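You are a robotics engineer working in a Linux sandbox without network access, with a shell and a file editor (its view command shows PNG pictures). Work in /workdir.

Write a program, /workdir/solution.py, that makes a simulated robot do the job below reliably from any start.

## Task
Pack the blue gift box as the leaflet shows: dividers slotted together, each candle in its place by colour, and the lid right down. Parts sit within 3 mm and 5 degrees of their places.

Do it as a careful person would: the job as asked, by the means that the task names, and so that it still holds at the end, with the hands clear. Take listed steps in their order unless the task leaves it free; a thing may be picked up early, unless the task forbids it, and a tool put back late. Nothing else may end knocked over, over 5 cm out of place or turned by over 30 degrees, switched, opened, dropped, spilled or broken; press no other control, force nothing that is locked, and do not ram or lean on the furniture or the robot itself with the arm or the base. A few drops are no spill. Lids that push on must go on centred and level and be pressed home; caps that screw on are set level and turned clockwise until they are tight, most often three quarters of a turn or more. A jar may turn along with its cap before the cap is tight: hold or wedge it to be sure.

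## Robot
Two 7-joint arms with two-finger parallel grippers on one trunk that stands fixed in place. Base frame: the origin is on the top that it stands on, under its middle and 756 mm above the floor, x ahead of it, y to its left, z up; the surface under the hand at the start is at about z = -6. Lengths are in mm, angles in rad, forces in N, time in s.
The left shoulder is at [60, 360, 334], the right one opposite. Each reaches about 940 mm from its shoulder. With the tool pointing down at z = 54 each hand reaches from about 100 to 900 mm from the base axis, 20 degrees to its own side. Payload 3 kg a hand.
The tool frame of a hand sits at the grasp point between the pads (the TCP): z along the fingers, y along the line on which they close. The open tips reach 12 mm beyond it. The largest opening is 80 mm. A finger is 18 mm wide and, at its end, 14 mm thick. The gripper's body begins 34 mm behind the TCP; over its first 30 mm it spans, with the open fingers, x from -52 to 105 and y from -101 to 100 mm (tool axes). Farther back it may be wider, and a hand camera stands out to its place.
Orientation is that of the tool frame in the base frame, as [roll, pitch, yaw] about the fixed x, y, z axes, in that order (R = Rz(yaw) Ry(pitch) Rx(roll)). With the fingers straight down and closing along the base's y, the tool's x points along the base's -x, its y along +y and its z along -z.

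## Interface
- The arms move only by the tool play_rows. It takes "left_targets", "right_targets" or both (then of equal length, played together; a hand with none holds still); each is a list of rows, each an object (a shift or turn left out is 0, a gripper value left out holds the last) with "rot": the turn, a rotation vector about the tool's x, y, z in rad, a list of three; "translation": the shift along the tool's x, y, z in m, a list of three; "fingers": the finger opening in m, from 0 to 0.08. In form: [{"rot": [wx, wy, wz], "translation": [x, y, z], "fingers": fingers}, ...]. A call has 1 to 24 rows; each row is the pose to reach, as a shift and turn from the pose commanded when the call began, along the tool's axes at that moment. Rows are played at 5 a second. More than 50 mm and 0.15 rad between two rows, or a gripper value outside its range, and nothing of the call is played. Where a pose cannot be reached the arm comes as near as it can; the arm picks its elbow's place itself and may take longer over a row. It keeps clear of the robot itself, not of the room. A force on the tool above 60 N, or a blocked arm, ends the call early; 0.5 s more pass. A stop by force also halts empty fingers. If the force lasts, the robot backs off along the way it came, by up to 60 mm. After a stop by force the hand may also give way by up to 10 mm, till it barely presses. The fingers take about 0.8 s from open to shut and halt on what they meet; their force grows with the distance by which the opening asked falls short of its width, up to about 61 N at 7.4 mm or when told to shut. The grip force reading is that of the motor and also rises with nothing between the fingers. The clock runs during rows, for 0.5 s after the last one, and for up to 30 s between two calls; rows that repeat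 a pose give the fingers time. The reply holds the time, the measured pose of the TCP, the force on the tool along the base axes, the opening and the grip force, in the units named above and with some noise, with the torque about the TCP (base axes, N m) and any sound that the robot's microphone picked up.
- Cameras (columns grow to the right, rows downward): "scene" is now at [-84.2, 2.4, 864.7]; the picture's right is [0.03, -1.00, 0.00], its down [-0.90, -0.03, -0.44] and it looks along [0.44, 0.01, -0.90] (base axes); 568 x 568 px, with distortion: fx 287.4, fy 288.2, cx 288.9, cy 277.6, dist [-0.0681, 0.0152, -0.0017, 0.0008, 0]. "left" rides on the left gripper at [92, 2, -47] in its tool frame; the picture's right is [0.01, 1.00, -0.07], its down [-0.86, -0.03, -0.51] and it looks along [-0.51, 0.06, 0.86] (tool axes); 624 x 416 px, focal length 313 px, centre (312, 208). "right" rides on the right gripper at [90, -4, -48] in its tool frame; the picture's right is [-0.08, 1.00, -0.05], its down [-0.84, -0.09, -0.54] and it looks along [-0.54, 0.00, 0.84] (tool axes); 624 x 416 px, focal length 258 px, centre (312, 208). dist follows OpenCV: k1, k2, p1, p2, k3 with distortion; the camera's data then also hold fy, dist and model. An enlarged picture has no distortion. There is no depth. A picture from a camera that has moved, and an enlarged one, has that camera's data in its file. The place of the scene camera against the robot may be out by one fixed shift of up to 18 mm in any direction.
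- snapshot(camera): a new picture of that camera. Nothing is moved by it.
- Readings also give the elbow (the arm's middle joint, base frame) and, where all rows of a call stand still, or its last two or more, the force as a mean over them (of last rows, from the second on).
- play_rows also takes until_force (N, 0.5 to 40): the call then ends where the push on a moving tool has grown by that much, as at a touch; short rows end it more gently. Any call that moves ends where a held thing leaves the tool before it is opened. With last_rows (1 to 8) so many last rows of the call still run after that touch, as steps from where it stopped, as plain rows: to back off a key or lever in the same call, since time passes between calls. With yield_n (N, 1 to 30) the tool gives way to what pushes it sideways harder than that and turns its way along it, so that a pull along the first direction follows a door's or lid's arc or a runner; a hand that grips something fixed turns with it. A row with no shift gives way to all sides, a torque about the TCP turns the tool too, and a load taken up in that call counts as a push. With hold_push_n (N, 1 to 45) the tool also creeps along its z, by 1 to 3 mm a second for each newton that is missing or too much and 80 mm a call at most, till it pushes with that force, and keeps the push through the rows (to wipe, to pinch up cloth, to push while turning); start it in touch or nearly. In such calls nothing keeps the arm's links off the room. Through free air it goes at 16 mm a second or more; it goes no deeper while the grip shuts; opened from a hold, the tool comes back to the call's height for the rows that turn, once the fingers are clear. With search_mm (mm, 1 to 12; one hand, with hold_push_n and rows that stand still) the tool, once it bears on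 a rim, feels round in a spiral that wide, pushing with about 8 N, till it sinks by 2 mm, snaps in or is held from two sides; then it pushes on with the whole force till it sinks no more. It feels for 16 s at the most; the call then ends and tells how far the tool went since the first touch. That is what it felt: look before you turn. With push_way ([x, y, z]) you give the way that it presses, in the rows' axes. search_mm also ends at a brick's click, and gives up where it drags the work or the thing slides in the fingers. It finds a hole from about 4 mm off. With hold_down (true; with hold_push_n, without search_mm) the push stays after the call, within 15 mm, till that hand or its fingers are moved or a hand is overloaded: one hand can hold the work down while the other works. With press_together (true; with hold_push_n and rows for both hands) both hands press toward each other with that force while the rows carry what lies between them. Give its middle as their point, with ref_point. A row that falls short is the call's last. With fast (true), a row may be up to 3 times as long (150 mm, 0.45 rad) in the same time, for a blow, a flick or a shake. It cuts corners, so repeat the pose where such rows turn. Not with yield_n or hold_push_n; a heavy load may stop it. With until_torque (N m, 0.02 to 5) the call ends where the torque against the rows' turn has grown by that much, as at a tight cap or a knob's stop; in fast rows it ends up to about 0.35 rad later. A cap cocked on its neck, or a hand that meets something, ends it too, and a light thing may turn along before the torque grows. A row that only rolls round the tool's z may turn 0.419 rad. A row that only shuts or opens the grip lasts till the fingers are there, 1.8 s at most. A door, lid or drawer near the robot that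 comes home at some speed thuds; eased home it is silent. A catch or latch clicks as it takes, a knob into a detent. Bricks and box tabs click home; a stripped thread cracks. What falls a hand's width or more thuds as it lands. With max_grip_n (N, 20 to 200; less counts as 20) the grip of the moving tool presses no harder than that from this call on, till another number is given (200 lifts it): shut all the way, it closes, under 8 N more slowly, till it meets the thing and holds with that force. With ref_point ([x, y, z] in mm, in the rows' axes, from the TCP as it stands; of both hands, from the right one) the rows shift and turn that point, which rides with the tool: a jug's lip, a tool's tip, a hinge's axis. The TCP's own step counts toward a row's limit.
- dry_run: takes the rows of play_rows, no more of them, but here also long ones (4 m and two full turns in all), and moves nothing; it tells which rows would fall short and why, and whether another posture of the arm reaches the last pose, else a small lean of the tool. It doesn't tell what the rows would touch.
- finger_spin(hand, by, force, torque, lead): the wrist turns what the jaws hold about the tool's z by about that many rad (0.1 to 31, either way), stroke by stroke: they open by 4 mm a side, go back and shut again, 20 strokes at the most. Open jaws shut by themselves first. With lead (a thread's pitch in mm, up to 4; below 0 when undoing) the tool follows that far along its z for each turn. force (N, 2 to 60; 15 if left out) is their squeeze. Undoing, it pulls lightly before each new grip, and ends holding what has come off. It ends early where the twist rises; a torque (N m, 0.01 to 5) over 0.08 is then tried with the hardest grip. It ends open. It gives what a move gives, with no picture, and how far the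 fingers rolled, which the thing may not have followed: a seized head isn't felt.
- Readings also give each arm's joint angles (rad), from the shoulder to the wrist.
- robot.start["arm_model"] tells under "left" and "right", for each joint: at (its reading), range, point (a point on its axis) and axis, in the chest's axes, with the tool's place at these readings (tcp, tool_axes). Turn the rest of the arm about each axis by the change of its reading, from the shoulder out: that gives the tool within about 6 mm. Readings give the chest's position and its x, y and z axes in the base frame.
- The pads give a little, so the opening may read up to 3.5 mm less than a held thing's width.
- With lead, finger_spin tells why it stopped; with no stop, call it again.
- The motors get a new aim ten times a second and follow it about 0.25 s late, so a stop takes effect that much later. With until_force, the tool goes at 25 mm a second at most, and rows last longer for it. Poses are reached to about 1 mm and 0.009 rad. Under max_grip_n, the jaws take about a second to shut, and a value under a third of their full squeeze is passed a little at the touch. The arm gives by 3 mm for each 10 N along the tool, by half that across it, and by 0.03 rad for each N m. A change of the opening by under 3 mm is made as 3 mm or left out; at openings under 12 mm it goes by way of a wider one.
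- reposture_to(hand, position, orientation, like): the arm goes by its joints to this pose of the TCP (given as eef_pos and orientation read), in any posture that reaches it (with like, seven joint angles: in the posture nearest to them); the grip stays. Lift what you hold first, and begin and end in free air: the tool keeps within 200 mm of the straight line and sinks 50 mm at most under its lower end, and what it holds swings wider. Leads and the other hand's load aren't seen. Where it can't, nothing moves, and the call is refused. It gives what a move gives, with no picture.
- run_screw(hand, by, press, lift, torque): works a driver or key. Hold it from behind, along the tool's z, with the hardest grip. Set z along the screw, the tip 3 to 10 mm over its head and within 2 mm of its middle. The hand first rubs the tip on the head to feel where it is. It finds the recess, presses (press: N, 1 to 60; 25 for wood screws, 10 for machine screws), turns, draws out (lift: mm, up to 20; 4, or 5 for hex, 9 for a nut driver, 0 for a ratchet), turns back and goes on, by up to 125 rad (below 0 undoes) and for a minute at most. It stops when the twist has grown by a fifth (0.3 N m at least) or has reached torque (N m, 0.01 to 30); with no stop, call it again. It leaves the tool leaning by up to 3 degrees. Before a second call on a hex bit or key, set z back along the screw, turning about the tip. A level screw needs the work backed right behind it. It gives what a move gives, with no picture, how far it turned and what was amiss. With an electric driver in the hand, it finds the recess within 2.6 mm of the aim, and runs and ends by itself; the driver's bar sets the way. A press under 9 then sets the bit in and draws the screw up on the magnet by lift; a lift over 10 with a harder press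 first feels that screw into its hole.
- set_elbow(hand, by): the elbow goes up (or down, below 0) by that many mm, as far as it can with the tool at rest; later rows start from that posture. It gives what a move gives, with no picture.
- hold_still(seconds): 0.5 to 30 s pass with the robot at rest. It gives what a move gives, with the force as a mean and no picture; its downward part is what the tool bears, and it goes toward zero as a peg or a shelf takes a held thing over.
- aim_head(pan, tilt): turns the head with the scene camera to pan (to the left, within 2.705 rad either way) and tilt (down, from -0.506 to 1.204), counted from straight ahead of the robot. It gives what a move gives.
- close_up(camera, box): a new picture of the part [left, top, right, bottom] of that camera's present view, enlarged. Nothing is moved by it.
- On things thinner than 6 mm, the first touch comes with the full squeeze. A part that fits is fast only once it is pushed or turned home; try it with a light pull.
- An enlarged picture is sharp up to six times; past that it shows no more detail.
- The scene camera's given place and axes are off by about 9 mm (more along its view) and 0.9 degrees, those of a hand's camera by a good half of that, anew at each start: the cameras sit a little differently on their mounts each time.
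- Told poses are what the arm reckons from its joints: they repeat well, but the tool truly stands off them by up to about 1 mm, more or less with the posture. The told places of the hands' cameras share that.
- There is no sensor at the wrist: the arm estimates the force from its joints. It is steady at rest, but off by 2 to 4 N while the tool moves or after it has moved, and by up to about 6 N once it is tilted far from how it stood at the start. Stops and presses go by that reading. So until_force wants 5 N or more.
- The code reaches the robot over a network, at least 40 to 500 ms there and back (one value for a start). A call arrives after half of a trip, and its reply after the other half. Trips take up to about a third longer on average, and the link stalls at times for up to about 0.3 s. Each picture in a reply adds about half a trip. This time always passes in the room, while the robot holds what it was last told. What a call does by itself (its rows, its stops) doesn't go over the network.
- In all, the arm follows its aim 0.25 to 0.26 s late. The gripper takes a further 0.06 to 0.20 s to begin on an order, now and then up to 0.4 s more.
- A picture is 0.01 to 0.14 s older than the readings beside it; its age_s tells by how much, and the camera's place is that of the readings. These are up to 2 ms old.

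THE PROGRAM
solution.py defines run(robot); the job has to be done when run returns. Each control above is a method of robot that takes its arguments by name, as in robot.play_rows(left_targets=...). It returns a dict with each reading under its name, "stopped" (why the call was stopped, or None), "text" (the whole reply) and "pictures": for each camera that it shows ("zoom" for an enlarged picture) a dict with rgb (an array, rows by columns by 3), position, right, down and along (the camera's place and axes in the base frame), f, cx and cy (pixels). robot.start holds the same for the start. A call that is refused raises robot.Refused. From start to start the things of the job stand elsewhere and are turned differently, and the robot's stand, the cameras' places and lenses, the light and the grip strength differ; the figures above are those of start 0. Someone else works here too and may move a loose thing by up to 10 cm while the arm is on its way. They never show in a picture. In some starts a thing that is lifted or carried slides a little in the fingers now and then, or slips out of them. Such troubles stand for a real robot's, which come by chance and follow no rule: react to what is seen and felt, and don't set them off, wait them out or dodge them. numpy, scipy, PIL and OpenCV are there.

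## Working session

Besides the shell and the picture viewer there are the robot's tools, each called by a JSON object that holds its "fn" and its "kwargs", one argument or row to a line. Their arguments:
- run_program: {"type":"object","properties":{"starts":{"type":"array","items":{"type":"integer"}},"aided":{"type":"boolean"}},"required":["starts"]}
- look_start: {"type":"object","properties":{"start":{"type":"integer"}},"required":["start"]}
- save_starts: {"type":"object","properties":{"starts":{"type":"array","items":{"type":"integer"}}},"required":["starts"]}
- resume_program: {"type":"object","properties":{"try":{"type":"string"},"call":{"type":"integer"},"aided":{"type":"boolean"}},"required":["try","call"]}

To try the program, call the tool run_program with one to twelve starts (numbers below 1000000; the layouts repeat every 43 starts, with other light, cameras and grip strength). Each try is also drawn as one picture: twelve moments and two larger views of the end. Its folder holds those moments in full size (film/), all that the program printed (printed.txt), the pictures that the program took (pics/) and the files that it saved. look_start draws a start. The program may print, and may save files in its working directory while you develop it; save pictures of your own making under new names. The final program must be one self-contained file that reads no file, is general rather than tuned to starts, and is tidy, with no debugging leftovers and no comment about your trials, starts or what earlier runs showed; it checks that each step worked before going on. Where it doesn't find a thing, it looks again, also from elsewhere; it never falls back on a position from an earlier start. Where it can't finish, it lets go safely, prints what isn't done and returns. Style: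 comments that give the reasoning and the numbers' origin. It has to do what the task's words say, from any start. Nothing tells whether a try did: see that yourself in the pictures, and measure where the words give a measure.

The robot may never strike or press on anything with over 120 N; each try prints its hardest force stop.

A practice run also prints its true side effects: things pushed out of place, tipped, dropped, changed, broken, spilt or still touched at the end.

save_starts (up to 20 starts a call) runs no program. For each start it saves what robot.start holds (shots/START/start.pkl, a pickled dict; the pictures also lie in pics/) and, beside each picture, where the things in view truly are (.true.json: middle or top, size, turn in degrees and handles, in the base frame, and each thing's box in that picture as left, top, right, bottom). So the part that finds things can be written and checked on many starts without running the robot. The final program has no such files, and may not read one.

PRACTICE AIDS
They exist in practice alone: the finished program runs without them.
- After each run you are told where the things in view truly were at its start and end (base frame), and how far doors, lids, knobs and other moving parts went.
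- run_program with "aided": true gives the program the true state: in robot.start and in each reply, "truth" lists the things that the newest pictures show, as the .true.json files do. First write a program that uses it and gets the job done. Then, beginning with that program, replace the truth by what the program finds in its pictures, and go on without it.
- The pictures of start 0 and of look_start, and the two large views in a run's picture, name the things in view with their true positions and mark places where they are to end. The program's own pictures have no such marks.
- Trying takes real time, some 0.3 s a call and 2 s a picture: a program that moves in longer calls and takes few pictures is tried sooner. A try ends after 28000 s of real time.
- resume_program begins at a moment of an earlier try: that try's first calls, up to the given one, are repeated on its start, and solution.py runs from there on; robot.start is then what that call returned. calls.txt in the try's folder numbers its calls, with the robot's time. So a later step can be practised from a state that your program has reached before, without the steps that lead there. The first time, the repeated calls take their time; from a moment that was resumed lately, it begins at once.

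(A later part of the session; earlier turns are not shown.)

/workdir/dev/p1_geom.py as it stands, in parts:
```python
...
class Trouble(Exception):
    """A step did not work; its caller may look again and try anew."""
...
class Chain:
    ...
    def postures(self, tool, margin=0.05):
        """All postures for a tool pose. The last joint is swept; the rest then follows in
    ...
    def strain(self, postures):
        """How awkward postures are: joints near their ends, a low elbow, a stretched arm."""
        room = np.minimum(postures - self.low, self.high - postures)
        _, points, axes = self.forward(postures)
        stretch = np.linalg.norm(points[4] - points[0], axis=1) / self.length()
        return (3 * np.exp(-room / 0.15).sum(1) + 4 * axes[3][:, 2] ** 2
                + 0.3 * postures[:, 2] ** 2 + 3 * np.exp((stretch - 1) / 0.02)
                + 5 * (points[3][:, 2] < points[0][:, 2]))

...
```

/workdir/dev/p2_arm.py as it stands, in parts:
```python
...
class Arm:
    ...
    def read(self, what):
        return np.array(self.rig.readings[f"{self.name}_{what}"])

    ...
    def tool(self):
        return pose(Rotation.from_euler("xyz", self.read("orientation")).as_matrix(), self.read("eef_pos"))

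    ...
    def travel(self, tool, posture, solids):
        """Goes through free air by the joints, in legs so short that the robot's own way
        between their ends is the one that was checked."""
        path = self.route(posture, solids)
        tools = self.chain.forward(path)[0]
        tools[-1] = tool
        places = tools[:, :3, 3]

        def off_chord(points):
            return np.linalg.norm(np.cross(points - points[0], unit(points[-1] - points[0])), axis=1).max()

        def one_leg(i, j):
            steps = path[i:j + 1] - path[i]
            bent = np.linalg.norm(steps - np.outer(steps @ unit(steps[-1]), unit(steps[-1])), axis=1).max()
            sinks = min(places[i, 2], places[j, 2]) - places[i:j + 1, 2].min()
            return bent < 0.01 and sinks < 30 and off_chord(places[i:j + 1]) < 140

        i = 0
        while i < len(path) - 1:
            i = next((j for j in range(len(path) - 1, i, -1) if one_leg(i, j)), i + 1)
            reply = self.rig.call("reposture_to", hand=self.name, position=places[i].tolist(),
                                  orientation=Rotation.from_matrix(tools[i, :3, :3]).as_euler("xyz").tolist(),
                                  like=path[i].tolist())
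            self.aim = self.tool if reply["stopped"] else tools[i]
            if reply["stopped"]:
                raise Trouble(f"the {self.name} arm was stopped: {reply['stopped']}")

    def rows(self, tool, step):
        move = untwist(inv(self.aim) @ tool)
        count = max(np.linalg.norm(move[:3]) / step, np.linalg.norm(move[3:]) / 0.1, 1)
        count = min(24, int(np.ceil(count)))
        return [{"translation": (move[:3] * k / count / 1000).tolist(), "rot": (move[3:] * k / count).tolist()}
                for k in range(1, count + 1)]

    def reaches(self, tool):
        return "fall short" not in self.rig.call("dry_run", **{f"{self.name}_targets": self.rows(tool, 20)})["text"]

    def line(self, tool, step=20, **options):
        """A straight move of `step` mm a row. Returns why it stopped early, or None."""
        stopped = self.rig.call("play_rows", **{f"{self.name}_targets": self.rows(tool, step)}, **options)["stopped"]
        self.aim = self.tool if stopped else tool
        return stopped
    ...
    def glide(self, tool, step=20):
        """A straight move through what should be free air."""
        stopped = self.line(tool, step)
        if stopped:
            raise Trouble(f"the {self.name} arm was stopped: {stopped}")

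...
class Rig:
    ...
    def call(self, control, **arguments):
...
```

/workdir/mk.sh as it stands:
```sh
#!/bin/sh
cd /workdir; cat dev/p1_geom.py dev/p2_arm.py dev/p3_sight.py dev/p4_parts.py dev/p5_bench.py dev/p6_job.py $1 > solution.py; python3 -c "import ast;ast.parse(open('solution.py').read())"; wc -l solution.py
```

```bash
cd /workdir && cat dev/p6_job.py dev/dbg.py dev/replay.py dev/off.py
```

```text
# ------------------------------------------------------------------- grips

HOVER = 75   # how far short of a grip the hand stops to look: the part then fills its picture
CARRY = 95   # a carried part's foot over the bench: 20 mm over the lid's bow, the highest part


def likenesses(shape):
    """The turns after which a part is the same."""
    count = 24 if isinstance(shape, Candle) else 2
    return [turn(Z * 2 * np.pi * k / count) for k in range(count)]


def packing_grips(shape):
    """(drawback, tool pose in the part's frame, width there) of the grips that a part can be
    packed with. The tips reach 15 mm down: a candle stands 16 mm out of the box."""
    scale = Thing.set_scale
    if shape is LID:
        points, width = [(0, 0, LID_TOP * scale + 14)], 18 * scale   # by the knot: it is too wide for the jaws
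    elif shape is LONG:
        points, width = [(0, 0, CARD * scale - 3)], 2
    elif shape is SHORT:
        points, width = [(x, 0, CARD * scale - 3) for x in (-15, 15)], 2   # beside the long one that it crosses
    else:
        points, width = [(0, 0, WAX * scale - 1.5)], 2 * WAX_RADIUS * scale
    return [(4 * abs(tilt), shift(*point) @ DOWN @ turn(Y * tilt), width)
            for tilt in (0, 0.2, -0.2, 0.4, -0.4, 0.6, -0.6) for point in points]


def backed(tool, by):
    return tool @ shift(0, 0, -by)


def raised(tool, by):
    return shift(0, 0, by) @ tool


def load_spheres(part, grip):
    """Spheres over a part, in the frame of the tool that grips it."""
    low, high = part.shape.low * part.scale, part.shape.high * part.scale
    radius = max(8, min(high - low) / 2)
    rows = [np.linspace(min(a + radius, (a + b) / 2), max(b - radius, (a + b) / 2), int(np.ceil((b - a) / radius / 1.5)))
            for a, b in zip(low, high)]
    return carry_spheres(inv(grip), spheres(*rows, radius * 1.15))


Reach = collections.namedtuple("Reach", "cost arm grip opening posture")


# ----------------------------------------------------------------- the job

class Packer:
    def __init__(self, robot):
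        self.rig = Rig(robot)
        self.bench = Bench(self.rig)
        self.arms = list(self.rig.arms.values())

    # Going about

    def go(self, arm, tool, posture):
        """Goes to a pose; if the other arm is in the way and idle, that one makes room."""
        try:
            arm.travel(tool, posture, self.bench.solids())
        except Blocked:
            if len(arm.other.load):
                raise
            self.park(arm.other)
            arm.travel(tool, posture, self.bench.solids())

    def go_to_any(self, arm, tools, keep_off=np.zeros((0, 4))):
        """Goes to the first of the poses that can be held with ease. Returns whether it did."""
        solids, beside = self.bench.solids(), np.r_[arm.other.body(), keep_off]
        for tool in tools:
            if arm.hand_room(tool, solids, 80) > 15:
                cost, posture = arm.plan([tool], solids, beside=beside)
                if cost < 6 and apart(arm.body(posture), beside) > 25:
                    with contextlib.suppress(Blocked):
                        arm.travel(tool, posture, solids)
                        return True
        return False

    def park(self, arm):
        """High on its own side: out of the head's sight, with its own camera looking round its foot."""
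        if not self.go_to_any(arm, [flat(320, arm.side * y, 330, -arm.side * 2.2) @ DOWN for y in range(520, 200, -50)]):
            raise Trouble(f"the {arm.name} arm can't get out of the way")

    def withdraw(self, arm):
        """The hands may start close to the wall and the leaflet: up and straight back comes first."""
        arm.glide(raised(arm.aim, max(0, 330 - arm.aim[2, 3])), 40)
        arm.glide(shift(min(0, 400 - arm.aim[0, 3]), 0, 0) @ arm.aim, 40)

    # Finding things

    def overview(self, arm, point):
        """Looks over the bench round a point with a hand's camera."""
        yaws = -arm.side * np.array([2.2, 1.6, 0.8, 0])
        if self.go_to_any(arm, [arm.looking(point, yaw, 380) for yaw in yaws]):
            self.bench.review(self.bench.look(arm.name), around(point, 200))

    def search(self, found):
        """Looks from one place after another, until `found()`."""
        bench = self.bench
        for arm in sorted(self.arms, key=lambda arm: -arm.side * arm.tool[1, 3]):
            self.park(arm)
        for arm in self.arms:
            if bench.leaflet.trust < SURE:
                (_, y0), (x1, y1) = bench.half(arm.side)
                zone = [[x1 - 250, y0], [x1, y1]]
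                bench.seek(bench.look("scene", margin([[x1 - 100, y, 130] for y in (y0, y1)], 170)), zone, [LEAFLET])
        for arm in self.arms:
            bench.survey(arm.side)
        for arm in self.arms:
            if not found():
                bench.review(bench.look(arm.name), bench.half(arm.side))
        bench.find_cloth()
        for x, y in ((200, 330), (330, 60), (480, 380), (130, 100), (300, 520)):
            for arm in self.arms:
                if not found():
                    self.overview(arm, np.array([x, arm.side * y, bench.height]))

    def sighting(self, camera):
        """A view of the box, with the box fitted to that view alone."""
        bench = self.bench
        view = bench.look(camera, margin(bench.box.corners, 30))
        guesses = Chart(view, around(bench.box.middle, 50), 2.5, 1.1 * BOX.radius).guesses(
            BOX, flat(0, 0, bench.height, yaw_of(bench.box.frame) - 0.12), 0.24)
        for _, frame in sorted(guesses, key=lambda guess: -guess[0])[:3]:
            box = Thing(BOX, frame)
            if (fit([view], box, bench.hiders(bench.box), 8, 0.02) or 0) >= LIKELY:
                return [(camera, view, box)]
        return []

    def calibrate(self, arm):
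        """The box is looked at from three sides, from afar and aslant: the turns show where the
        camera sits on the hand, the distances show the box's true size."""
        sightings = []
        for yaw, distance, tilt in ((2.4, 200, 0), (0.8, 200, 0), (-0.8, 200, 0), (0.8, 220, 0.45),
                                    (0.8, 340, 0), (1.6, 340, -0.4)):
            if self.go_to_any(arm, [arm.looking(self.bench.box.middle, -arm.side * (yaw + more), distance + farther, tilt)
                                    for farther in (0, 60, 120) for more in (0, -0.3, 0.3)]):
                sightings += self.sighting(arm.name)
        if len(sightings) < 5:
            raise Trouble(f"the {arm.name} camera didn't see enough of the box")
        self.bench.calibrate(sightings + self.sighting("scene"))

    def prepare(self):
        bench = self.bench
        for arm in self.arms:
            self.withdraw(arm)
        self.search(lambda: bench.box.trust)
        for arm in self.arms:
            self.calibrate(arm)
            self.park(arm)
        for thing in bench.known(bench.box):
            thing.trust = 0.0
        self.search(lambda: all(thing.trust for thing in bench.things if thing.shape not in (LONG, SHORT)))
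        bench.fill_rack()

    # Planning

    def best_reach(self, arm, part, frame, grips, opening, way):
        """The easiest of the grips on a part at a pose; `way(tool, mm)` leads away from it."""
        near, far = self.bench.solids(part), self.bench.solids()
        best = Reach(np.inf, arm, None, opening, None)
        for grip in grips:
            tool = frame @ grip
            room = min(arm.hand_room(way(tool, by), near, opening) for by in (0, 12, 30, HOVER))
            tight = 3 * np.exp(-room / 3)
            if room > 0.7 and tight < best.cost:
                cost, posture = arm.plan([way(tool, HOVER), tool], far)
                if cost + tight < best.cost:
                    best = Reach(cost + tight, arm, grip, opening, posture)
        return best

    def plan_packing(self, part, seat):
        """(take, put): how one hand can take the part where it is and put it in its seat."""
        best, least = None, np.inf
        for drawback, grip, width in packing_grips(part.shape):
            grips = [same @ grip for same in likenesses(part.shape)]
            for arm in self.arms:
                crossing = max(0, -arm.side * part.middle[1] / 100)
                if drawback + crossing + 1 > least:
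                    continue
                take = min((self.best_reach(arm, part, part.frame, grips, width + more, backed) for more in (16, 10)),
                           key=lambda reach: reach.cost - reach.opening / 50)
                if drawback + crossing + take.cost < least:
                    put = self.best_reach(arm, part, self.bench.box.frame @ seat, grips, max(13, width + 6), raised)
                    if drawback + crossing + take.cost + put.cost < least:
                        best, least = (take, put), drawback + crossing + take.cost + put.cost
        return best

    def post_watch(self, part, seat, put, keep_off):
        """Sends the idle hand to where its camera sees the part go in, from low down and across
        the working hand's own line of sight."""
        bench, watcher = self.bench, put.arm.other
        frame = raised(bench.box.frame @ seat, 35)
        worker = carry_spheres(frame @ put.grip, hand_spheres(put.opening, put.arm.mount))
        spots = carry(Thing(part.shape, frame).scaled, part.shape.rows[::3, :3])

        def worth(tool):
            eye = (tool @ watcher.mount)[:3, 3]
            across = abs(unit((eye - frame[:3, 3]) * [1, 1, 0]) @ (frame @ put.grip)[:3, 1])
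            return 0.5 * across - screened(worker, spots, eye).mean() - np.linalg.norm((tool - watcher.tool)[:3, 3]) / 3000

        tools = [watcher.looking(bench.box.middle + 30 * Z, -watcher.side * yaw, distance, tilt)
                 for tilt, distance in ((-0.5, 330), (-0.35, 380)) for yaw in np.arange(0.4, 2.9, 0.3)]
        if not self.go_to_any(watcher, sorted(tools, key=worth, reverse=True), np.r_[keep_off, put.arm.body(put.posture)]):
            self.park(watcher)

    # Handling

    def sight(self, arm, part, whole):
        """Measures a part with the camera of the hand that is coming for it. Returns how far it
        is from where it was thought to be."""
        bench, before = self.bench, part.corners
        thing = part.holder if part.holder is bench.rack else part
        view = bench.look(arm.name, None if whole else margin(thing.corners, 12))
        if not bench.refit([view], thing, 10 if whole else 4):
            thing.trust = 0.0
        if whole or not thing.trust:
            bench.review(view, around(part.middle, 150))
        return np.linalg.norm(part.corners - before, axis=1).max() if thing.trust else np.inf

    def take(self, part, reach):
        arm, bench = reach.arm, self.bench
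        self.go(arm, backed(part.frame @ reach.grip, HOVER), reach.posture)
        arm.fingers(80)
        if self.sight(arm, part, True) > 20:
            raise Trouble(f"the {part.shape.name} isn't where it was")
        arm.glide(backed(part.frame @ reach.grip, 45), 10)
        if self.sight(arm, part, False) > 6:
            raise Trouble(f"the {part.shape.name} isn't where it was")
        arm.fingers(reach.opening)
        tool = part.frame @ reach.grip
        arm.glide(backed(tool, 25), 10)
        if arm.line(tool, 4, until_force=9):
            arm.line(backed(tool, HOVER))
            raise Trouble(f"the fingers met something on the way to the {part.shape.name}")
        arm.fingers(0, max_grip_n=40)
        grip = inv(part.frame) @ arm.tool
        part.holder, arm.load = arm, load_spheres(part, grip)
        arm.glide(raised(arm.aim, bench.height + CARRY - part.corners[:, 2].min()), 8)
        return grip

    def measure(self, arm, part, grip, reach):
        """Measures the box and the held part together in both hands' cameras, so that what the
        cameras' poses err by drops out. Returns the grip as it truly is."""
        bench, box = self.bench, self.bench.box
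        part.frame = arm.tool @ inv(grip)
        points = margin(np.r_[box.corners, part.corners], 6 + reach)
        views = [bench.look(arm.name, points), bench.look(arm.other.name, points)]
        box_frame, watch_frame = box.frame, views[1].frame

        def setter(x):
            bench.move(box, box_frame @ flat(*x[:4]))
            part.frame = arm.tool @ twist(x[4:10]) @ inv(grip)
            views[1].frame = about(box_frame[:3, 3], twist(x[10:])) @ watch_frame

        spread = [5, 5, 1, 0.05] + [3, 0.7, 3, 0.01, 0.1, 0.01] + [1.5] * 3 + [0.004] * 3
        adjust(list(itertools.product(views, (box, part))), setter, spread, reach, bench.hiders)
        return inv(part.frame) @ arm.tool

    def put(self, part, seat, reach, grip):
        arm, bench, box = reach.arm, self.bench, self.bench.box
        # Of the turns that leave the part the same, the one that gives the planned tool pose.
        same = min(likenesses(part.shape), key=lambda same: np.linalg.norm((same @ grip - reach.grip)[:3, :3]))
        seat = seat @ same
        self.go(arm, raised(box.frame @ seat @ grip, CARRY - seat[2, 3]), reach.posture)
        rim = RIM * part.scale - seat[2, 3]
        for height, within in ((rim + 30, 5), (rim + 5, 2)):
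            arm.glide(raised(box.frame @ seat @ grip, height), 8)
            grip = self.measure(arm, part, grip, within)
        arm.settle(raised(box.frame @ seat @ grip, rim + 4))
        grip = self.measure(arm, part, grip, 1.5)
        stopped = arm.line(raised(arm.aim, -rim - 6), 2, until_force=8)
        short = (inv(box.frame @ seat) @ arm.tool @ inv(grip))[2, 3]
        print("lowered", stopped, short, arm.read("ft_force"))
        self.measure(arm, part, grip, 2)
        arm.fingers(reach.opening)
        part.holder, part.frame, arm.load = box, box.frame @ seat, np.zeros((0, 4))
        arm.glide(raised(arm.aim, HOVER), 10)
        arm.fingers(80)
        views = [bench.look(name, margin(np.r_[box.corners, part.corners], 8)) for name in HANDS]

    def pack(self, shape, seat):
        part = next(thing for thing in self.bench.known() if thing.shape is shape and thing.holder is not self.bench.box)
        take, put = self.plan_packing(part, seat)
        self.post_watch(part, seat, put, take.arm.body(take.posture))
        self.put(part, seat, put, self.take(part, take))

    def work(self):
        self.prepare()
        order = self.bench.read_leaflet("scene")
        scale = Thing.set_scale
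        steps = [(LONG, flat(0, 0, FLOOR * scale))]
        steps += [(SHORT, flat(x * PITCH * scale, 0, FLOOR * scale, np.pi / 2)) for x in (-0.5, 0.5)]
        cells = itertools.product((0.5, -0.5), (-1, 0, 1))
        steps += [(CANDLES[colour], flat(x * PITCH * scale, y * PITCH * scale, FLOOR * scale)) for colour, (y, x) in zip(order, cells)]
        steps += [(LID, flat(0, 0, LEDGE * scale))]
        for shape, seat in steps:
            self.pack(shape, seat)


def run(robot):
    Packer(robot).work()


# ======================= development wrapper (not part of the final program)
import pickle as _pk, time as _time, traceback as _tb
np.set_printoptions(precision=2, suppress=True, linewidth=200)
_S = dict(n=0, t=0)
class _Rec:
    def __init__(s, robot): s.r, s.start, s.Refused, s.log = robot, robot.start, robot.Refused, []
    def __getattr__(s, name):
        def f(**kw):
            _S['n'] += 1
            try: rep = getattr(s.r, name)(**kw)
            except s.Refused as e:
                s.log.append((name, kw, str(e))); print('#%d REFUSED' % _S['n'], name, e, {k: np.round(v, 2).tolist() for k, v in kw.items() if k in ('position', 'like')}); raise
            s.log.append((name, kw, dict(rep, pictures={c: {k: v for k, v in p.items() if k != 'rgb'} for c, p in rep.get('pictures', {}).items()})))
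            _S['t'] = rep.get('time', _S['t'])
            extra = [l for l in rep['text'].split('\n') if 'sound' in l or 'microphone' in l]
            if rep.get('stopped') or extra: print('#%d' % _S['n'], name, 'STOP', str(rep.get('stopped'))[:110], extra)
            return rep
        return f
def _fmt(a):
    if isinstance(a, Thing): return '%s@%s' % (a.shape.name, a.middle.round())
    if isinstance(a, (Arm, Shape)): return a.name
    if isinstance(a, Reach): return 'R(%s %.1f o%.0f)' % (a.arm.name, a.cost, a.opening)
    if isinstance(a, np.ndarray): return str((untwist(a) * [1, 1, 1, 57.3, 57.3, 57.3]).round(1)) if a.shape == (4, 4) else str(a.round(1)) if a.size < 8 else '.'
    if isinstance(a, (tuple, list)): return '(' + ','.join(map(_fmt, a)) + ')'
    if isinstance(a, float): return '%.2f' % a
    return str(a) if isinstance(a, (str, int, bool, type(None), np.bool_)) else '.'
def _spy(cls, name, after=None, args=True):
    old = getattr(cls, name, None)
    if old is None: return
    def new(self, *a, **k):
        pre = ' '.join(map(_fmt, a)) if args else ''
        try: r = old(self, *a, **k)
        except Trouble as e:
            if not getattr(e, 'shown', 0): print('#%d t%.0f %s %s !! %s' % (_S['n'], _S['t'], name, pre, e)); e.shown = 1
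            raise
        print('#%d t%.0f %s %s ->' % (_S['n'], _S['t'], name, pre), after(self, r, *a) if after else _fmt(r))
        return r
    setattr(cls, name, new)
_V = []
_look = Bench.look
def _look2(self, camera, points=None):
    v = _look(self, camera, points); v.n = _S['n']; _V.append(v); del _V[:-6]; return v
Bench.look = _look2
def _meas(self, r, arm, part, *a):
    b = self.bench
    return '%s box %s grip %s sup %s gap %.1f' % (part.shape.name, _fmt(b.box.frame), _fmt(inv(arm.tool) @ part.frame @ turn(Z * (yaw_of(arm.tool @ DOWN) - yaw_of(part.frame))) @ DOWN), _fmt([support([v], t, b.hiders(t)) for t in (b.box, part) for v in _V[-2:]]), arm.gap)
_spy(Packer, 'measure', _meas, False)
_spy(Packer, 'search', lambda s, r, *a: '; '.join('%s %.2f%s' % (_fmt(t), t.trust, '' if t.frame[2, 2] > .9 else ' LYING') for t in s.bench.things), False)
_spy(Packer, 'calibrate', lambda s, r, arm: '%s scene %s scale %.4f box %s' % (_fmt(s.bench.corrections[arm.name]), _fmt(s.bench.corrections['scene']), Thing.set_scale, _fmt(s.bench.box.frame)))
for _n in ('plan_packing', 'plan_turning', 'sight', 'take', 'put', 'pack', 'hand_over', 'lower', 'inspect', 'press', 'rescue'): _spy(Packer, _n)
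_spy(Bench, 'read_leaflet')
_run = run
def run(robot):
    rec = _Rec(robot); t0 = _time.process_time()
    try: _run(rec)
    except Trouble as e: print('TROUBLE', e)
    except Exception: print('CRASH', _tb.format_exc()[-700:])
    finally:
        if type(robot).__name__ != 'Fake': _pk.dump((dict(robot.start), rec.log), open('rec.pkl', 'wb'))
        print('END calls %d sim %.0f s cpu %.0f s' % (_S['n'], _S['t'], _time.process_time() - t0))
"""replay(run) -> fake robot that gives back the recorded replies"""
import pickle,glob,numpy as np,sys
from PIL import Image
class End(BaseException): pass
class Fake:
    replay=True
    class Refused(Exception): pass
    def __init__(s,run,upto=10**9):
        s.run=run; s.start,s.log=pickle.load(open(run+'/rec.pkl','rb')); s.i=0; s.upto=upto
        s.pics=sorted(glob.glob(run+'/pics/*_zoom.png'),key=lambda f:int(f.split('/')[-1].split('_')[0])); s.k=0
    def __getattr__(s,name):
        def f(**kw):
            if s.i>=min(len(s.log),s.upto): raise End()
            n,k,rep=s.log[s.i]; s.i+=1
            if n!=name or k.get('camera')!=kw.get('camera'): print('DIVERGED at',s.i,n,name); raise End()
            if isinstance(rep,str): raise s.Refused(rep)
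            rep=dict(rep)
            if 'zoom' in rep['pictures']: rep['pictures']={'zoom':dict(rep['pictures']['zoom'],rgb=np.array(Image.open(s.pics[s.k]).convert('RGB')))}; s.k+=1
            return rep
        return f
def find(tag): return sorted(glob.glob(f'/workdir/runs/{tag}' if '_' in tag else f'/workdir/runs/*_start{tag}'))[-1]
import pickle,glob,time,sys
for _f in ('p1_geom','p2_arm','p3_sight','p4_parts'): exec(open(f'/workdir/dev/{_f}.py').read())
np.set_printoptions(precision=2,suppress=True,linewidth=200)
from PIL import Image
def load(path):
    D=pickle.load(open(path+'/log.pkl','rb'))
    class R: start=D['start']
    rig=Rig(R); V=[]
    for e in D['log']:
        rig.readings.update(e['rd']); T=told_pose(e['pic'])
        b=np.vstack([a.body() for a in rig.arms.values()]+[a.column for a in rig.arms.values()]+[POLE[:3]])
        b=b[np.linalg.norm(b[:,:3]-T[:3,3],axis=1)>b[:,3]+10]
        v=View(e['pic'],np.eye(4),b); v.camera=e['cam']; v.rgb=e['pic']['rgb']; v.tag=e['tag']; v.zoom=e['zoom']; v.rd=e['rd']; v.tool=rig.arms[e['cam']].tool if e['cam']!='scene' else None; V.append(v)
    return V,D['truth'],rig
RUNS=sorted(glob.glob('/workdir/runs/00[78]_start*'),key=lambda s:int(s.split('start')[-1]))
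def draw(v,things,reach=1.5,hiders=[],k=1):
    im=cv2.resize(v.rgb,None,fx=k,fy=k,interpolation=cv2.INTER_CUBIC).copy()
    for t in things:
        tr=trace(v,t,hiders+[s for o in things if o is not t for s in o.solids],reach); m=misses(v,t,tr)
        for p,ok,mm in zip(v.project(carry(t.scaled,tr[0])),tr[3],m):
            cv2.circle(im,tuple(int(x) for x in np.round(((p+.5)*k-.5)*8)),8,(255,0,0) if not ok else (0,255,0) if abs(mm)<.4 else (255,0,255),-1,cv2.LINE_AA,3)
    return im
def sheet(ims,n,out='/workdir/m.png',k=1):
    ims=[cv2.resize(i,None,fx=k,fy=k,interpolation=cv2.INTER_AREA) for i in ims]
    h=max(i.shape[0] for i in ims); w=max(i.shape[1] for i in ims); M=np.zeros((h*((len(ims)+n-1)//n),w*n,3),np.uint8)
    for j,i in enumerate(ims): M[j//n*h:j//n*h+i.shape[0],j%n*w:j%n*w+i.shape[1]]=i if i.ndim==3 else i[...,None]
    Image.fromarray(M).save(out)
```

```bash
cd /workdir && ls runs runs/010_start3 runs/010_start3/pics && cat runs/010_start3/printed.txt | cut -c1-300 && cat runs/010_start3/calls.txt | tail -30 | cut -c1-200
```

```text
runs:
003_start0
003_start5
004_start0
004_start5
005_start5
006_start0
007_start0
007_start5
007_start6
008_start12
008_start14
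008_start23
008_start24
008_start27
008_start7
008_start8
009_start23
009_start8
010_start3
011_start3
012_start3
013_start3

runs/010_start3:
calls.txt
film
film.png
pics
printed.txt
solution.py

runs/010_start3/pics:
000_left.json
000_left.png
000_right.json
000_right.png
000_scene.json
000_scene.png
009_zoom.json
009_zoom.png
010_zoom.json
010_zoom.png
011_zoom.json
011_zoom.png
012_zoom.json
012_zoom.png
015_zoom.json
015_zoom.png
017_zoom.json
017_zoom.png
020_zoom.json
020_zoom.png
022_zoom.json
022_zoom.png
025_zoom.json
025_zoom.png
027_zoom.json
027_zoom.png
028_zoom.json
028_zoom.png
032_zoom.json
032_zoom.png
035_zoom.json
035_zoom.png
037_zoom.json
037_zoom.png
040_zoom.json
040_zoom.png
042_zoom.json
042_zoom.png
045_zoom.json
045_zoom.png
046_zoom.json
046_zoom.png
051_zoom.json
051_zoom.png
052_zoom.json
052_zoom.png
053_zoom.json
053_zoom.png
054_zoom.json
054_zoom.png
055_zoom.json
055_zoom.png
064_zoom.json
064_zoom.png
066_zoom.json
066_zoom.png
#10 t16 search  -> box@[435.  -8.  26.] 0.73; rack@[356. 296.  19.] 0.96; lid@[ 480. -266.   32.] 0.83; leaflet@[ 673. -311.  141.] 0.99; long divider@[ 0.  0. 15.] 0.00; short divider@[ 0.  0. 15.] 0.00; short divider@[ 0.  0. 15.] 0.00; purple candle@[435. 192.  25.] 0.94; purple candle@[470. 401.
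#23 t39 calibrate left -> [-0.7  2.6 -3.3 -0.3  0.9 -0.6] scene [-8.1 21.  -1.2 -0.3 -1.  -0.4] scale 1.0045 box [414.2  16.1  -9.3   0.    0.   85.9]
#37 t61 calibrate right -> [-4.6  5.1  0.8 -0.4 -0.3 -0.1] scene [-5.2 21.1 -0.7 -0.3 -1.1 -0.5] scale 1.0035 box [414.3  15.8  -8.2   0.    0.   85.9]
#44 t66 search  -> box@[412.  16.  13.] 0.75; rack@[327. 319.  11.] 0.94; lid@[ 461. -241.   15.] 0.83; leaflet@[ 653. -285.  125.] 0.99; long divider@[-0.  0. 16.] 0.00; short divider@[ 0.  0. 16.] 0.00; short divider@[ 0.  0. 16.] 0.00; purple candle@[438. 425.  19.] 0.95; purple candle@[403. 215.
#45 t66 read_leaflet scene -> (yellow,cream,purple,purple,cream,yellow)
#45 t66 plan_packing long divider@[284. 320.  24.] [0.  0.  2.3 0.  0.  0. ] -> (R(left 3.3 o18),R(left 1.0 o13))
#52 t83 sight left long divider@[284. 320.  24.] True -> 5.51
#54 t85 sight left long divider@[285. 322.  19.] False -> 0.22
#59 t94 take long divider@[284. 320.  24.] R(left 3.3 o18) -> [   0.1    0.3   28.     0.2 -168.5   -0.1]
#60 REFUSED reposture_to it found no way there; nothing moved
#60 t94 put long divider@[285. 322.  19.] [0.  0.  2.3 0.  0.  0. ] R(left 1.0 o13) [   0.1    0.3   28.     0.2 -168.5   -0.1] !! reposture_to was refused: it found no way there; nothing moved
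Traceback (most recent call last):
  File "solution.py", line 421, in call
    reply = getattr(self.robot, control)(**arguments)
  File "solution.py", line 1447, in f
    try: rep = getattr(s.r, name)(**kw)
               ~~~~~~~~~~~~~~~~~~^^^^^^
Refused: it found no way there; nothing moved

The above exception was the direct cause of the following exception:

Traceback (most recent call last):
  File "solution.py", line 1492, in run
    try: _run(rec)
         ~~~~^^^^^
  File "solution.py", line 1435, in run
    Packer(robot).work()
    ~~~~~~~~~~~~~~~~~~^^
  File "solution.py", line 1431, in work
    self.pack(shape, seat)
    ~~~~~~~~~^^^^^^^^^^^^^
  File "solution.py", line 1469, in new
    try: r = old(self, *a, **k)
             ~~~^^^^^^^^^^^^^^^
  File "solution.py", line 1419, in pack
    self.put(part, seat, put, self.take(part, take))
    ~~~~~~~~^^^^^^^^^^^^^^^^^^^^^^^^^^^^^^^^^^^^^^^^
  File "solution.py", line 1469, in new
    try: r = old(self, *a, **k)
             ~~~^^^^^^^^^^^^^^^
  File "solution.py", line 1398, in put
    self.go(arm, raised(box.frame @ seat @ grip, CARRY - seat[2, 3]), reach.posture)
    ~~~~~~~^^^^^^^^^^^^^^^^^^^^^^^^^^^^^^^^^^^^^^^^^^^^^^^^^^^^^^^^^^^^^^^^^^^^^^^^^
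  File "solution.py", line 1193, in go
    arm.travel(tool, posture, self.bench.solids())
    ~~~~~~~~~~^^^^^^^^^^^^^^^^^^^^^^^^^^^^^^^^^^^^
  File "solution.py", line 365, in travel
    reply = self.rig.call("reposture_to", hand=self.name, position=places[i].tolist(),
  File "solution.py", line 423, in call
    raise Trouble(f"{control} was refused: {refusal}") from refusal
<run_path>.Trouble: reposture_to was refused: it found no way there; nothing moved
END calls 60 sim 94 s cpu 14 s
30 51.9 s close_up
31 55.0 s reposture_to
32 55.1 s close_up
33 57.3 s reposture_to
34 57.4 s close_up
35 61.0 s reposture_to
36 61.0 s close_up
37 61.3 s close_up
38 64.5 s reposture_to
39 65.3 s reposture_to
40 66.0 s reposture_to
41 66.1 s close_up
42 66.4 s close_up
43 66.8 s close_up
44 69.2 s close_up
45 70.4 s close_up
46 75.0 s reposture_to
47 76.1 s reposture_to
48 78.3 s reposture_to
49 80.6 s reposture_to
50 82.1 s reposture_to
51 83.0 s play_rows
52 83.1 s close_up
53 84.6 s play_rows
54 84.7 s close_up
55 86.1 s play_rows
56 87.2 s play_rows
57 89.2 s play_rows
58 90.8 s play_rows
59 93.5 s play_rows
```

View /workdir/runs/010_start3/pics/055_zoom.png

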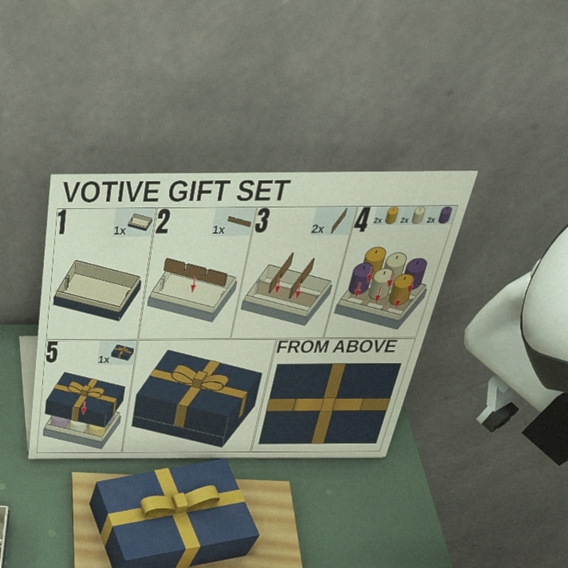

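View /workdir/runs/010_start3/film.png

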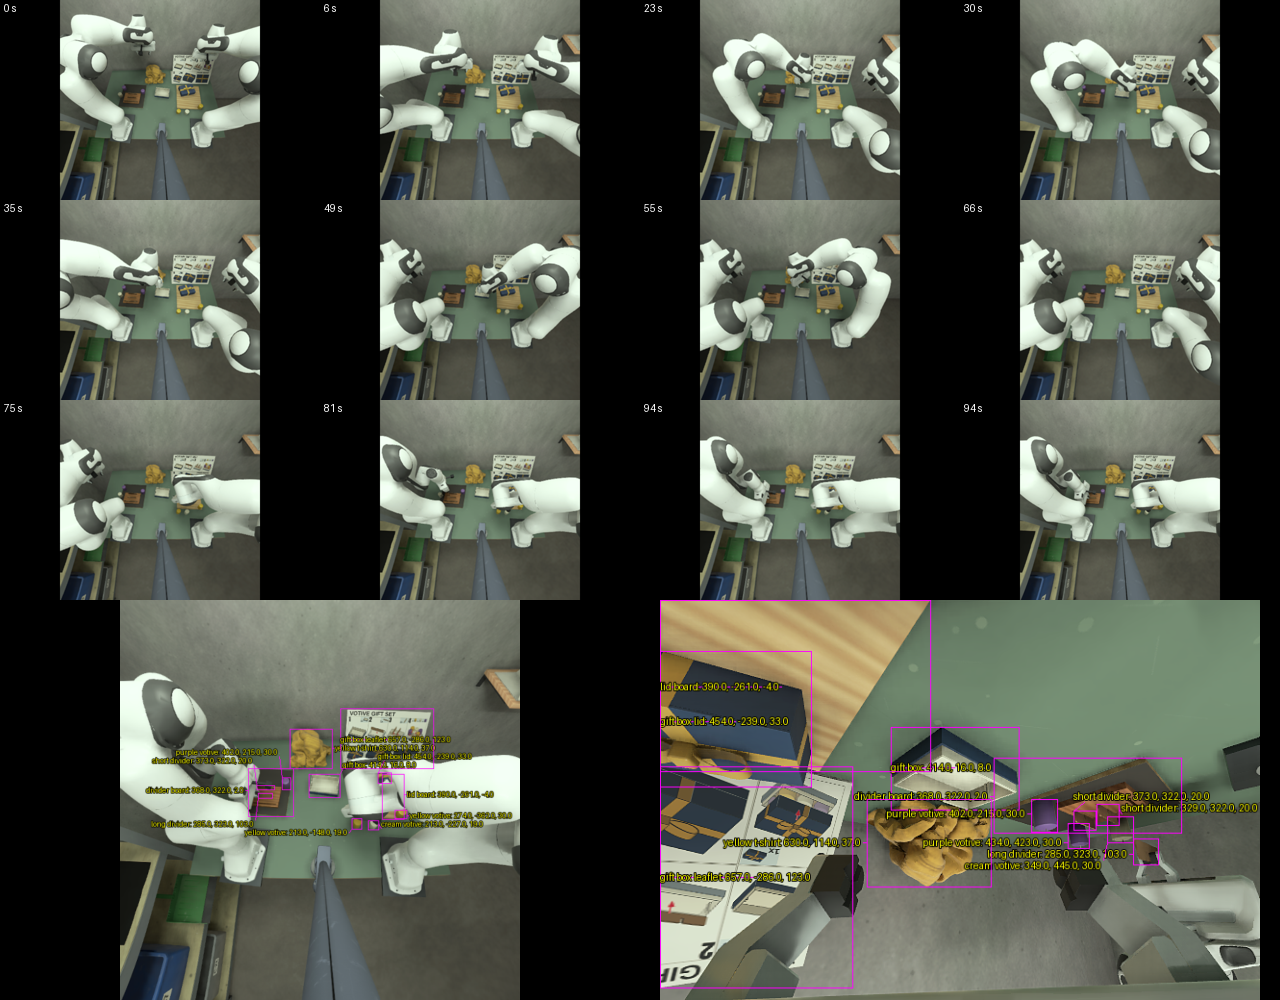

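```bash
cd /workdir && python3 - <<'EOF'
import re
p='dev/p2_arm.py'; s=open(p).read()
old=s[s.index("        i = 0\n        while i < len(path) - 1:"):s.index("    def rows(self, tool, step):")]
new='''        i = 0
        while i < len(path) - 1:
            j = next((j for j in range(len(path) - 1, i, -1) if one_leg(i, j)), i + 1)
            while j > i and not self.hop(tools[j], path[j]):
                j = (i + j) // 2
            if j == i:
                j += 1
                self.glide(tools[j])
            i = j

    def hop(self, tool, posture):
        """One leg by the joints. Returns False where the robot finds no way for it."""
        try:
            reply = self.rig.call("reposture_to", hand=self.name, position=tool[:3, 3].tolist(), like=posture.tolist(),
                                  orientation=Rotation.from_matrix(tool[:3, :3]).as_euler("xyz").tolist())
        except Trouble:
            return False
        self.aim = self.tool if reply["stopped"] else tool
        if reply["stopped"]:
            raise Trouble(f"the {self.name} arm was stopped: {reply['stopped']}")
        return True

'''
s=s.replace(old,new); open(p,'w').write(s)
p='dev/p1_geom.py'; s=open(p).read()
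s=s.replace('''        """How awkward postures are: joints near their ends, a low elbow, a stretched arm."""''','''        """How awkward postures are: joints near their ends, a low elbow, a stretched arm, a
        forearm rolled onto its back."""''')
s=s.replace('''                + 5 * (points[3][:, 2] < points[0][:, 2]))''','''                + 5 * (points[3][:, 2] < points[0][:, 2]) + 3 * np.maximum(0, abs(postures[:, 4]) - 1.5))''')
open(p,'w').write(s)
EOF
./mk.sh dev/dbg.py
```

```text
1510 solution.py
```

{"fn": "run_program", "kwargs": {
  "starts": [3]
}}

```text
start 3: the program ran to its end; ended at 436 s after 334 calls; force stops 0; side effects: none; picture: runs/014_start3/film.png
truly, at the start (base frame, mm): gift box middle [414.0, 16.0, 8.0], turned -94.0 degrees; long divider middle [285.0, 322.0, 20.0], turned 90.0 degrees; short divider middle [329.0, 322.0, 20.0], turned 90.0 degrees; short divider middle [373.0, 322.0, 20.0], turned 90.0 degrees; purple votive middle [402.0, 215.0, 30.0], turned -38.0 degrees; cream votive middle [349.0, 445.0, 30.0], turned 84.0 degrees; yellow votive middle [274.0, -362.0, 30.0], turned -151.0 degrees; yellow votive middle [213.0, -148.0, 19.0], turned 110.0 degrees; cream votive middle [213.0, -227.0, 19.0], turned -63.0 degrees; purple votive middle [434.0, 423.0, 30.0], turned 147.0 degrees; gift box lid middle [454.0, -239.0, 33.0], turned -74.0 degrees; gift box leaflet middle [657.0, -286.0, 123.0], turned -86.0 degrees; yellow t-shirt middle [630.0, 114.0, 37.0], its own corners (two of the hem, then the upper outer ends) [[530.0, 149.0, -8.0], [562.0, 133.0, -8.0], [536.0, 68.0, 21.0], [537.0, 82.0, -5.0]], the middle of its top edge [690.0, 97.0, 69.0], 12% lying open; lid board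 middle [390.0, -261.0, -4.0], turned -89.0 degrees; divider board middle [368.0, 322.0, 2.0], turned -90.0 degrees
truly, at the end (base frame, mm): gift box middle [414.0, 16.0, 8.0], turned -94.0 degrees; long divider middle [414.0, 15.0, 9.0], turned 86.0 degrees; short divider middle [413.0, -8.0, 9.0], turned 176.0 degrees; short divider middle [416.0, 38.0, 9.0], turned -4.0 degrees; purple votive middle [435.0, -33.0, 22.0], turned -71.0 degrees; cream votive middle [392.0, 19.0, 22.0], turned 95.0 degrees; yellow votive middle [274.0, -362.0, 30.0], turned -151.0 degrees; yellow votive middle [388.0, -30.0, 22.0], turned 151.0 degrees; cream votive middle [438.0, 14.0, 22.0], turned -37.0 degrees; purple votive middle [395.0, 65.0, 22.0], turned 113.0 degrees; gift box lid middle [454.0, -239.0, 33.0], turned -74.0 degrees; yellow t-shirt middle [630.0, 114.0, 37.0], its own corners (two of the hem, then the upper outer ends) [[530.0, 149.0, -8.0], [562.0, 133.0, -8.0], [536.0, 68.0, 21.0], [537.0, 82.0, -5.0]], the middle of its top edge [690.0, 97.0, 69.0], 12% lying open; lid board middle [390.0, -261.0, -4.0], turned -89.0 degrees; divider board middle [368.0, 322.0, 2.0], turned -90.0 degrees; gift box leaflet middle [657.0, -286.0, 123.0], turned -86.0 degrees
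13.4  15.2  -9.7   0.    0.   86.1] grip [-0.4 -0.8 47.8  0.3  0.8  0. ] sup (0.84,0.85,0.64,0.67) gap 38.9
#287 t369 measure  -> purple candle box [413.4  15.   -9.7   0.    0.   86.2] grip [-0.2 -0.7 48.   0.4  1.1 -0. ] sup (0.83,0.86,0.64,0.68) gap 38.9
#288 play_rows STOP stopped in row 19 (left hand): the force on the tool changed by as much as was asked; the commanded pose now l []
lowered stopped in row 19 (left hand): the force on the tool changed by as much as was asked; the commanded pose now lies on the row's line, as far along as the tool got -0.754956488950441 [2.1 0.2 1.7]
#290 t374 measure  -> purple candle box [413.4  15.5  -9.8   0.    0.   86.1] grip [ 0.3 -0.7 47.9  0.4  1.2 -0. ] sup (0.82,0.84,0.50,0.62) gap 38.9
#295 t379 put purple candle@[401. 215.  24.] [-47.1 -23.5   2.3   0.    0.    0. ] R(left 1.4 o45) [ -0.2   0.1  47.4 142.8 109.4   0.1] -> None
#295 t379 pack purple candle [-47.1 -23.5   2.3   0.    0.    0. ] -> None
#295 t379 plan_packing cream candle@[ 211. -226.   19.] [  0.  -23.5   2.3   0.    0.    0. ] -> (R(left 0.2 o55),R(left 1.4 o45))
#300 t393 sight left cream candle@[ 211. -226.   19.] True -> 5.38
#302 t394 sight left cream candle@[ 212. -226.   14.] False -> 0.97
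#307 t404 take cream candle@[ 211. -226.   19.] R(left 0.2 o55) -> [  0.1   0.1  47.  178.4  23.8  -0.2]
#311 t408 measure  -> cream candle box [413.6  15.7  -9.2   0.    0.   86.1] grip [ 1.2 -0.1 46.6 -0.   1.4 -0. ] sup (0.84,0.90,0.70,0.82) gap 38.6
#314 t410 measure  -> cream candle box [413.7  15.4  -8.6   0.    0.   86.1] grip [ 0.8 -0.2 46.8  0.   1.1  0. ] sup (0.81,0.95,0.81,0.80) gap 38.6
#324 t418 measure  -> cream candle box [413.9  15.5  -8.4   0.    0.   86.1] grip [ 1.  -0.2 46.4  0.   0.9 -0. ] sup (0.81,0.95,0.81,0.78) gap 38.6
lowered None -1.3699623091384154 [ 2.1 -2.5  4.1]
#327 t423 measure  -> cream candle box [414.   15.5  -8.5   0.    0.   86.1] grip [ 1.7 -0.4 46.4  0.1  1.4 -0. ] sup (0.80,0.94,0.71,0.86) gap 38.6
#332 t428 put cream candle@[ 212. -227.   13.] [  0.  -23.5   2.3   0.    0.    0. ] R(left 1.4 o45) [  0.1   0.1  47.  178.4  23.8  -0.2] -> None
#332 t428 pack cream candle [  0.  -23.5   2.3   0.    0.    0. ] -> None
#332 t428 plan_packing yellow candle@[ 276. -364.   20.] [ 47.1 -23.5   2.3   0.    0.    0. ] -> (R(left 0.6 o55),R(left 1.4 o45))
#334 t436 take yellow candle@[ 276. -364.   20.] R(left 0.6 o55) !! the right arm is in the way
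TROUBLE the right arm is in the way
END calls 334 sim 436 s cpu 65 s
```

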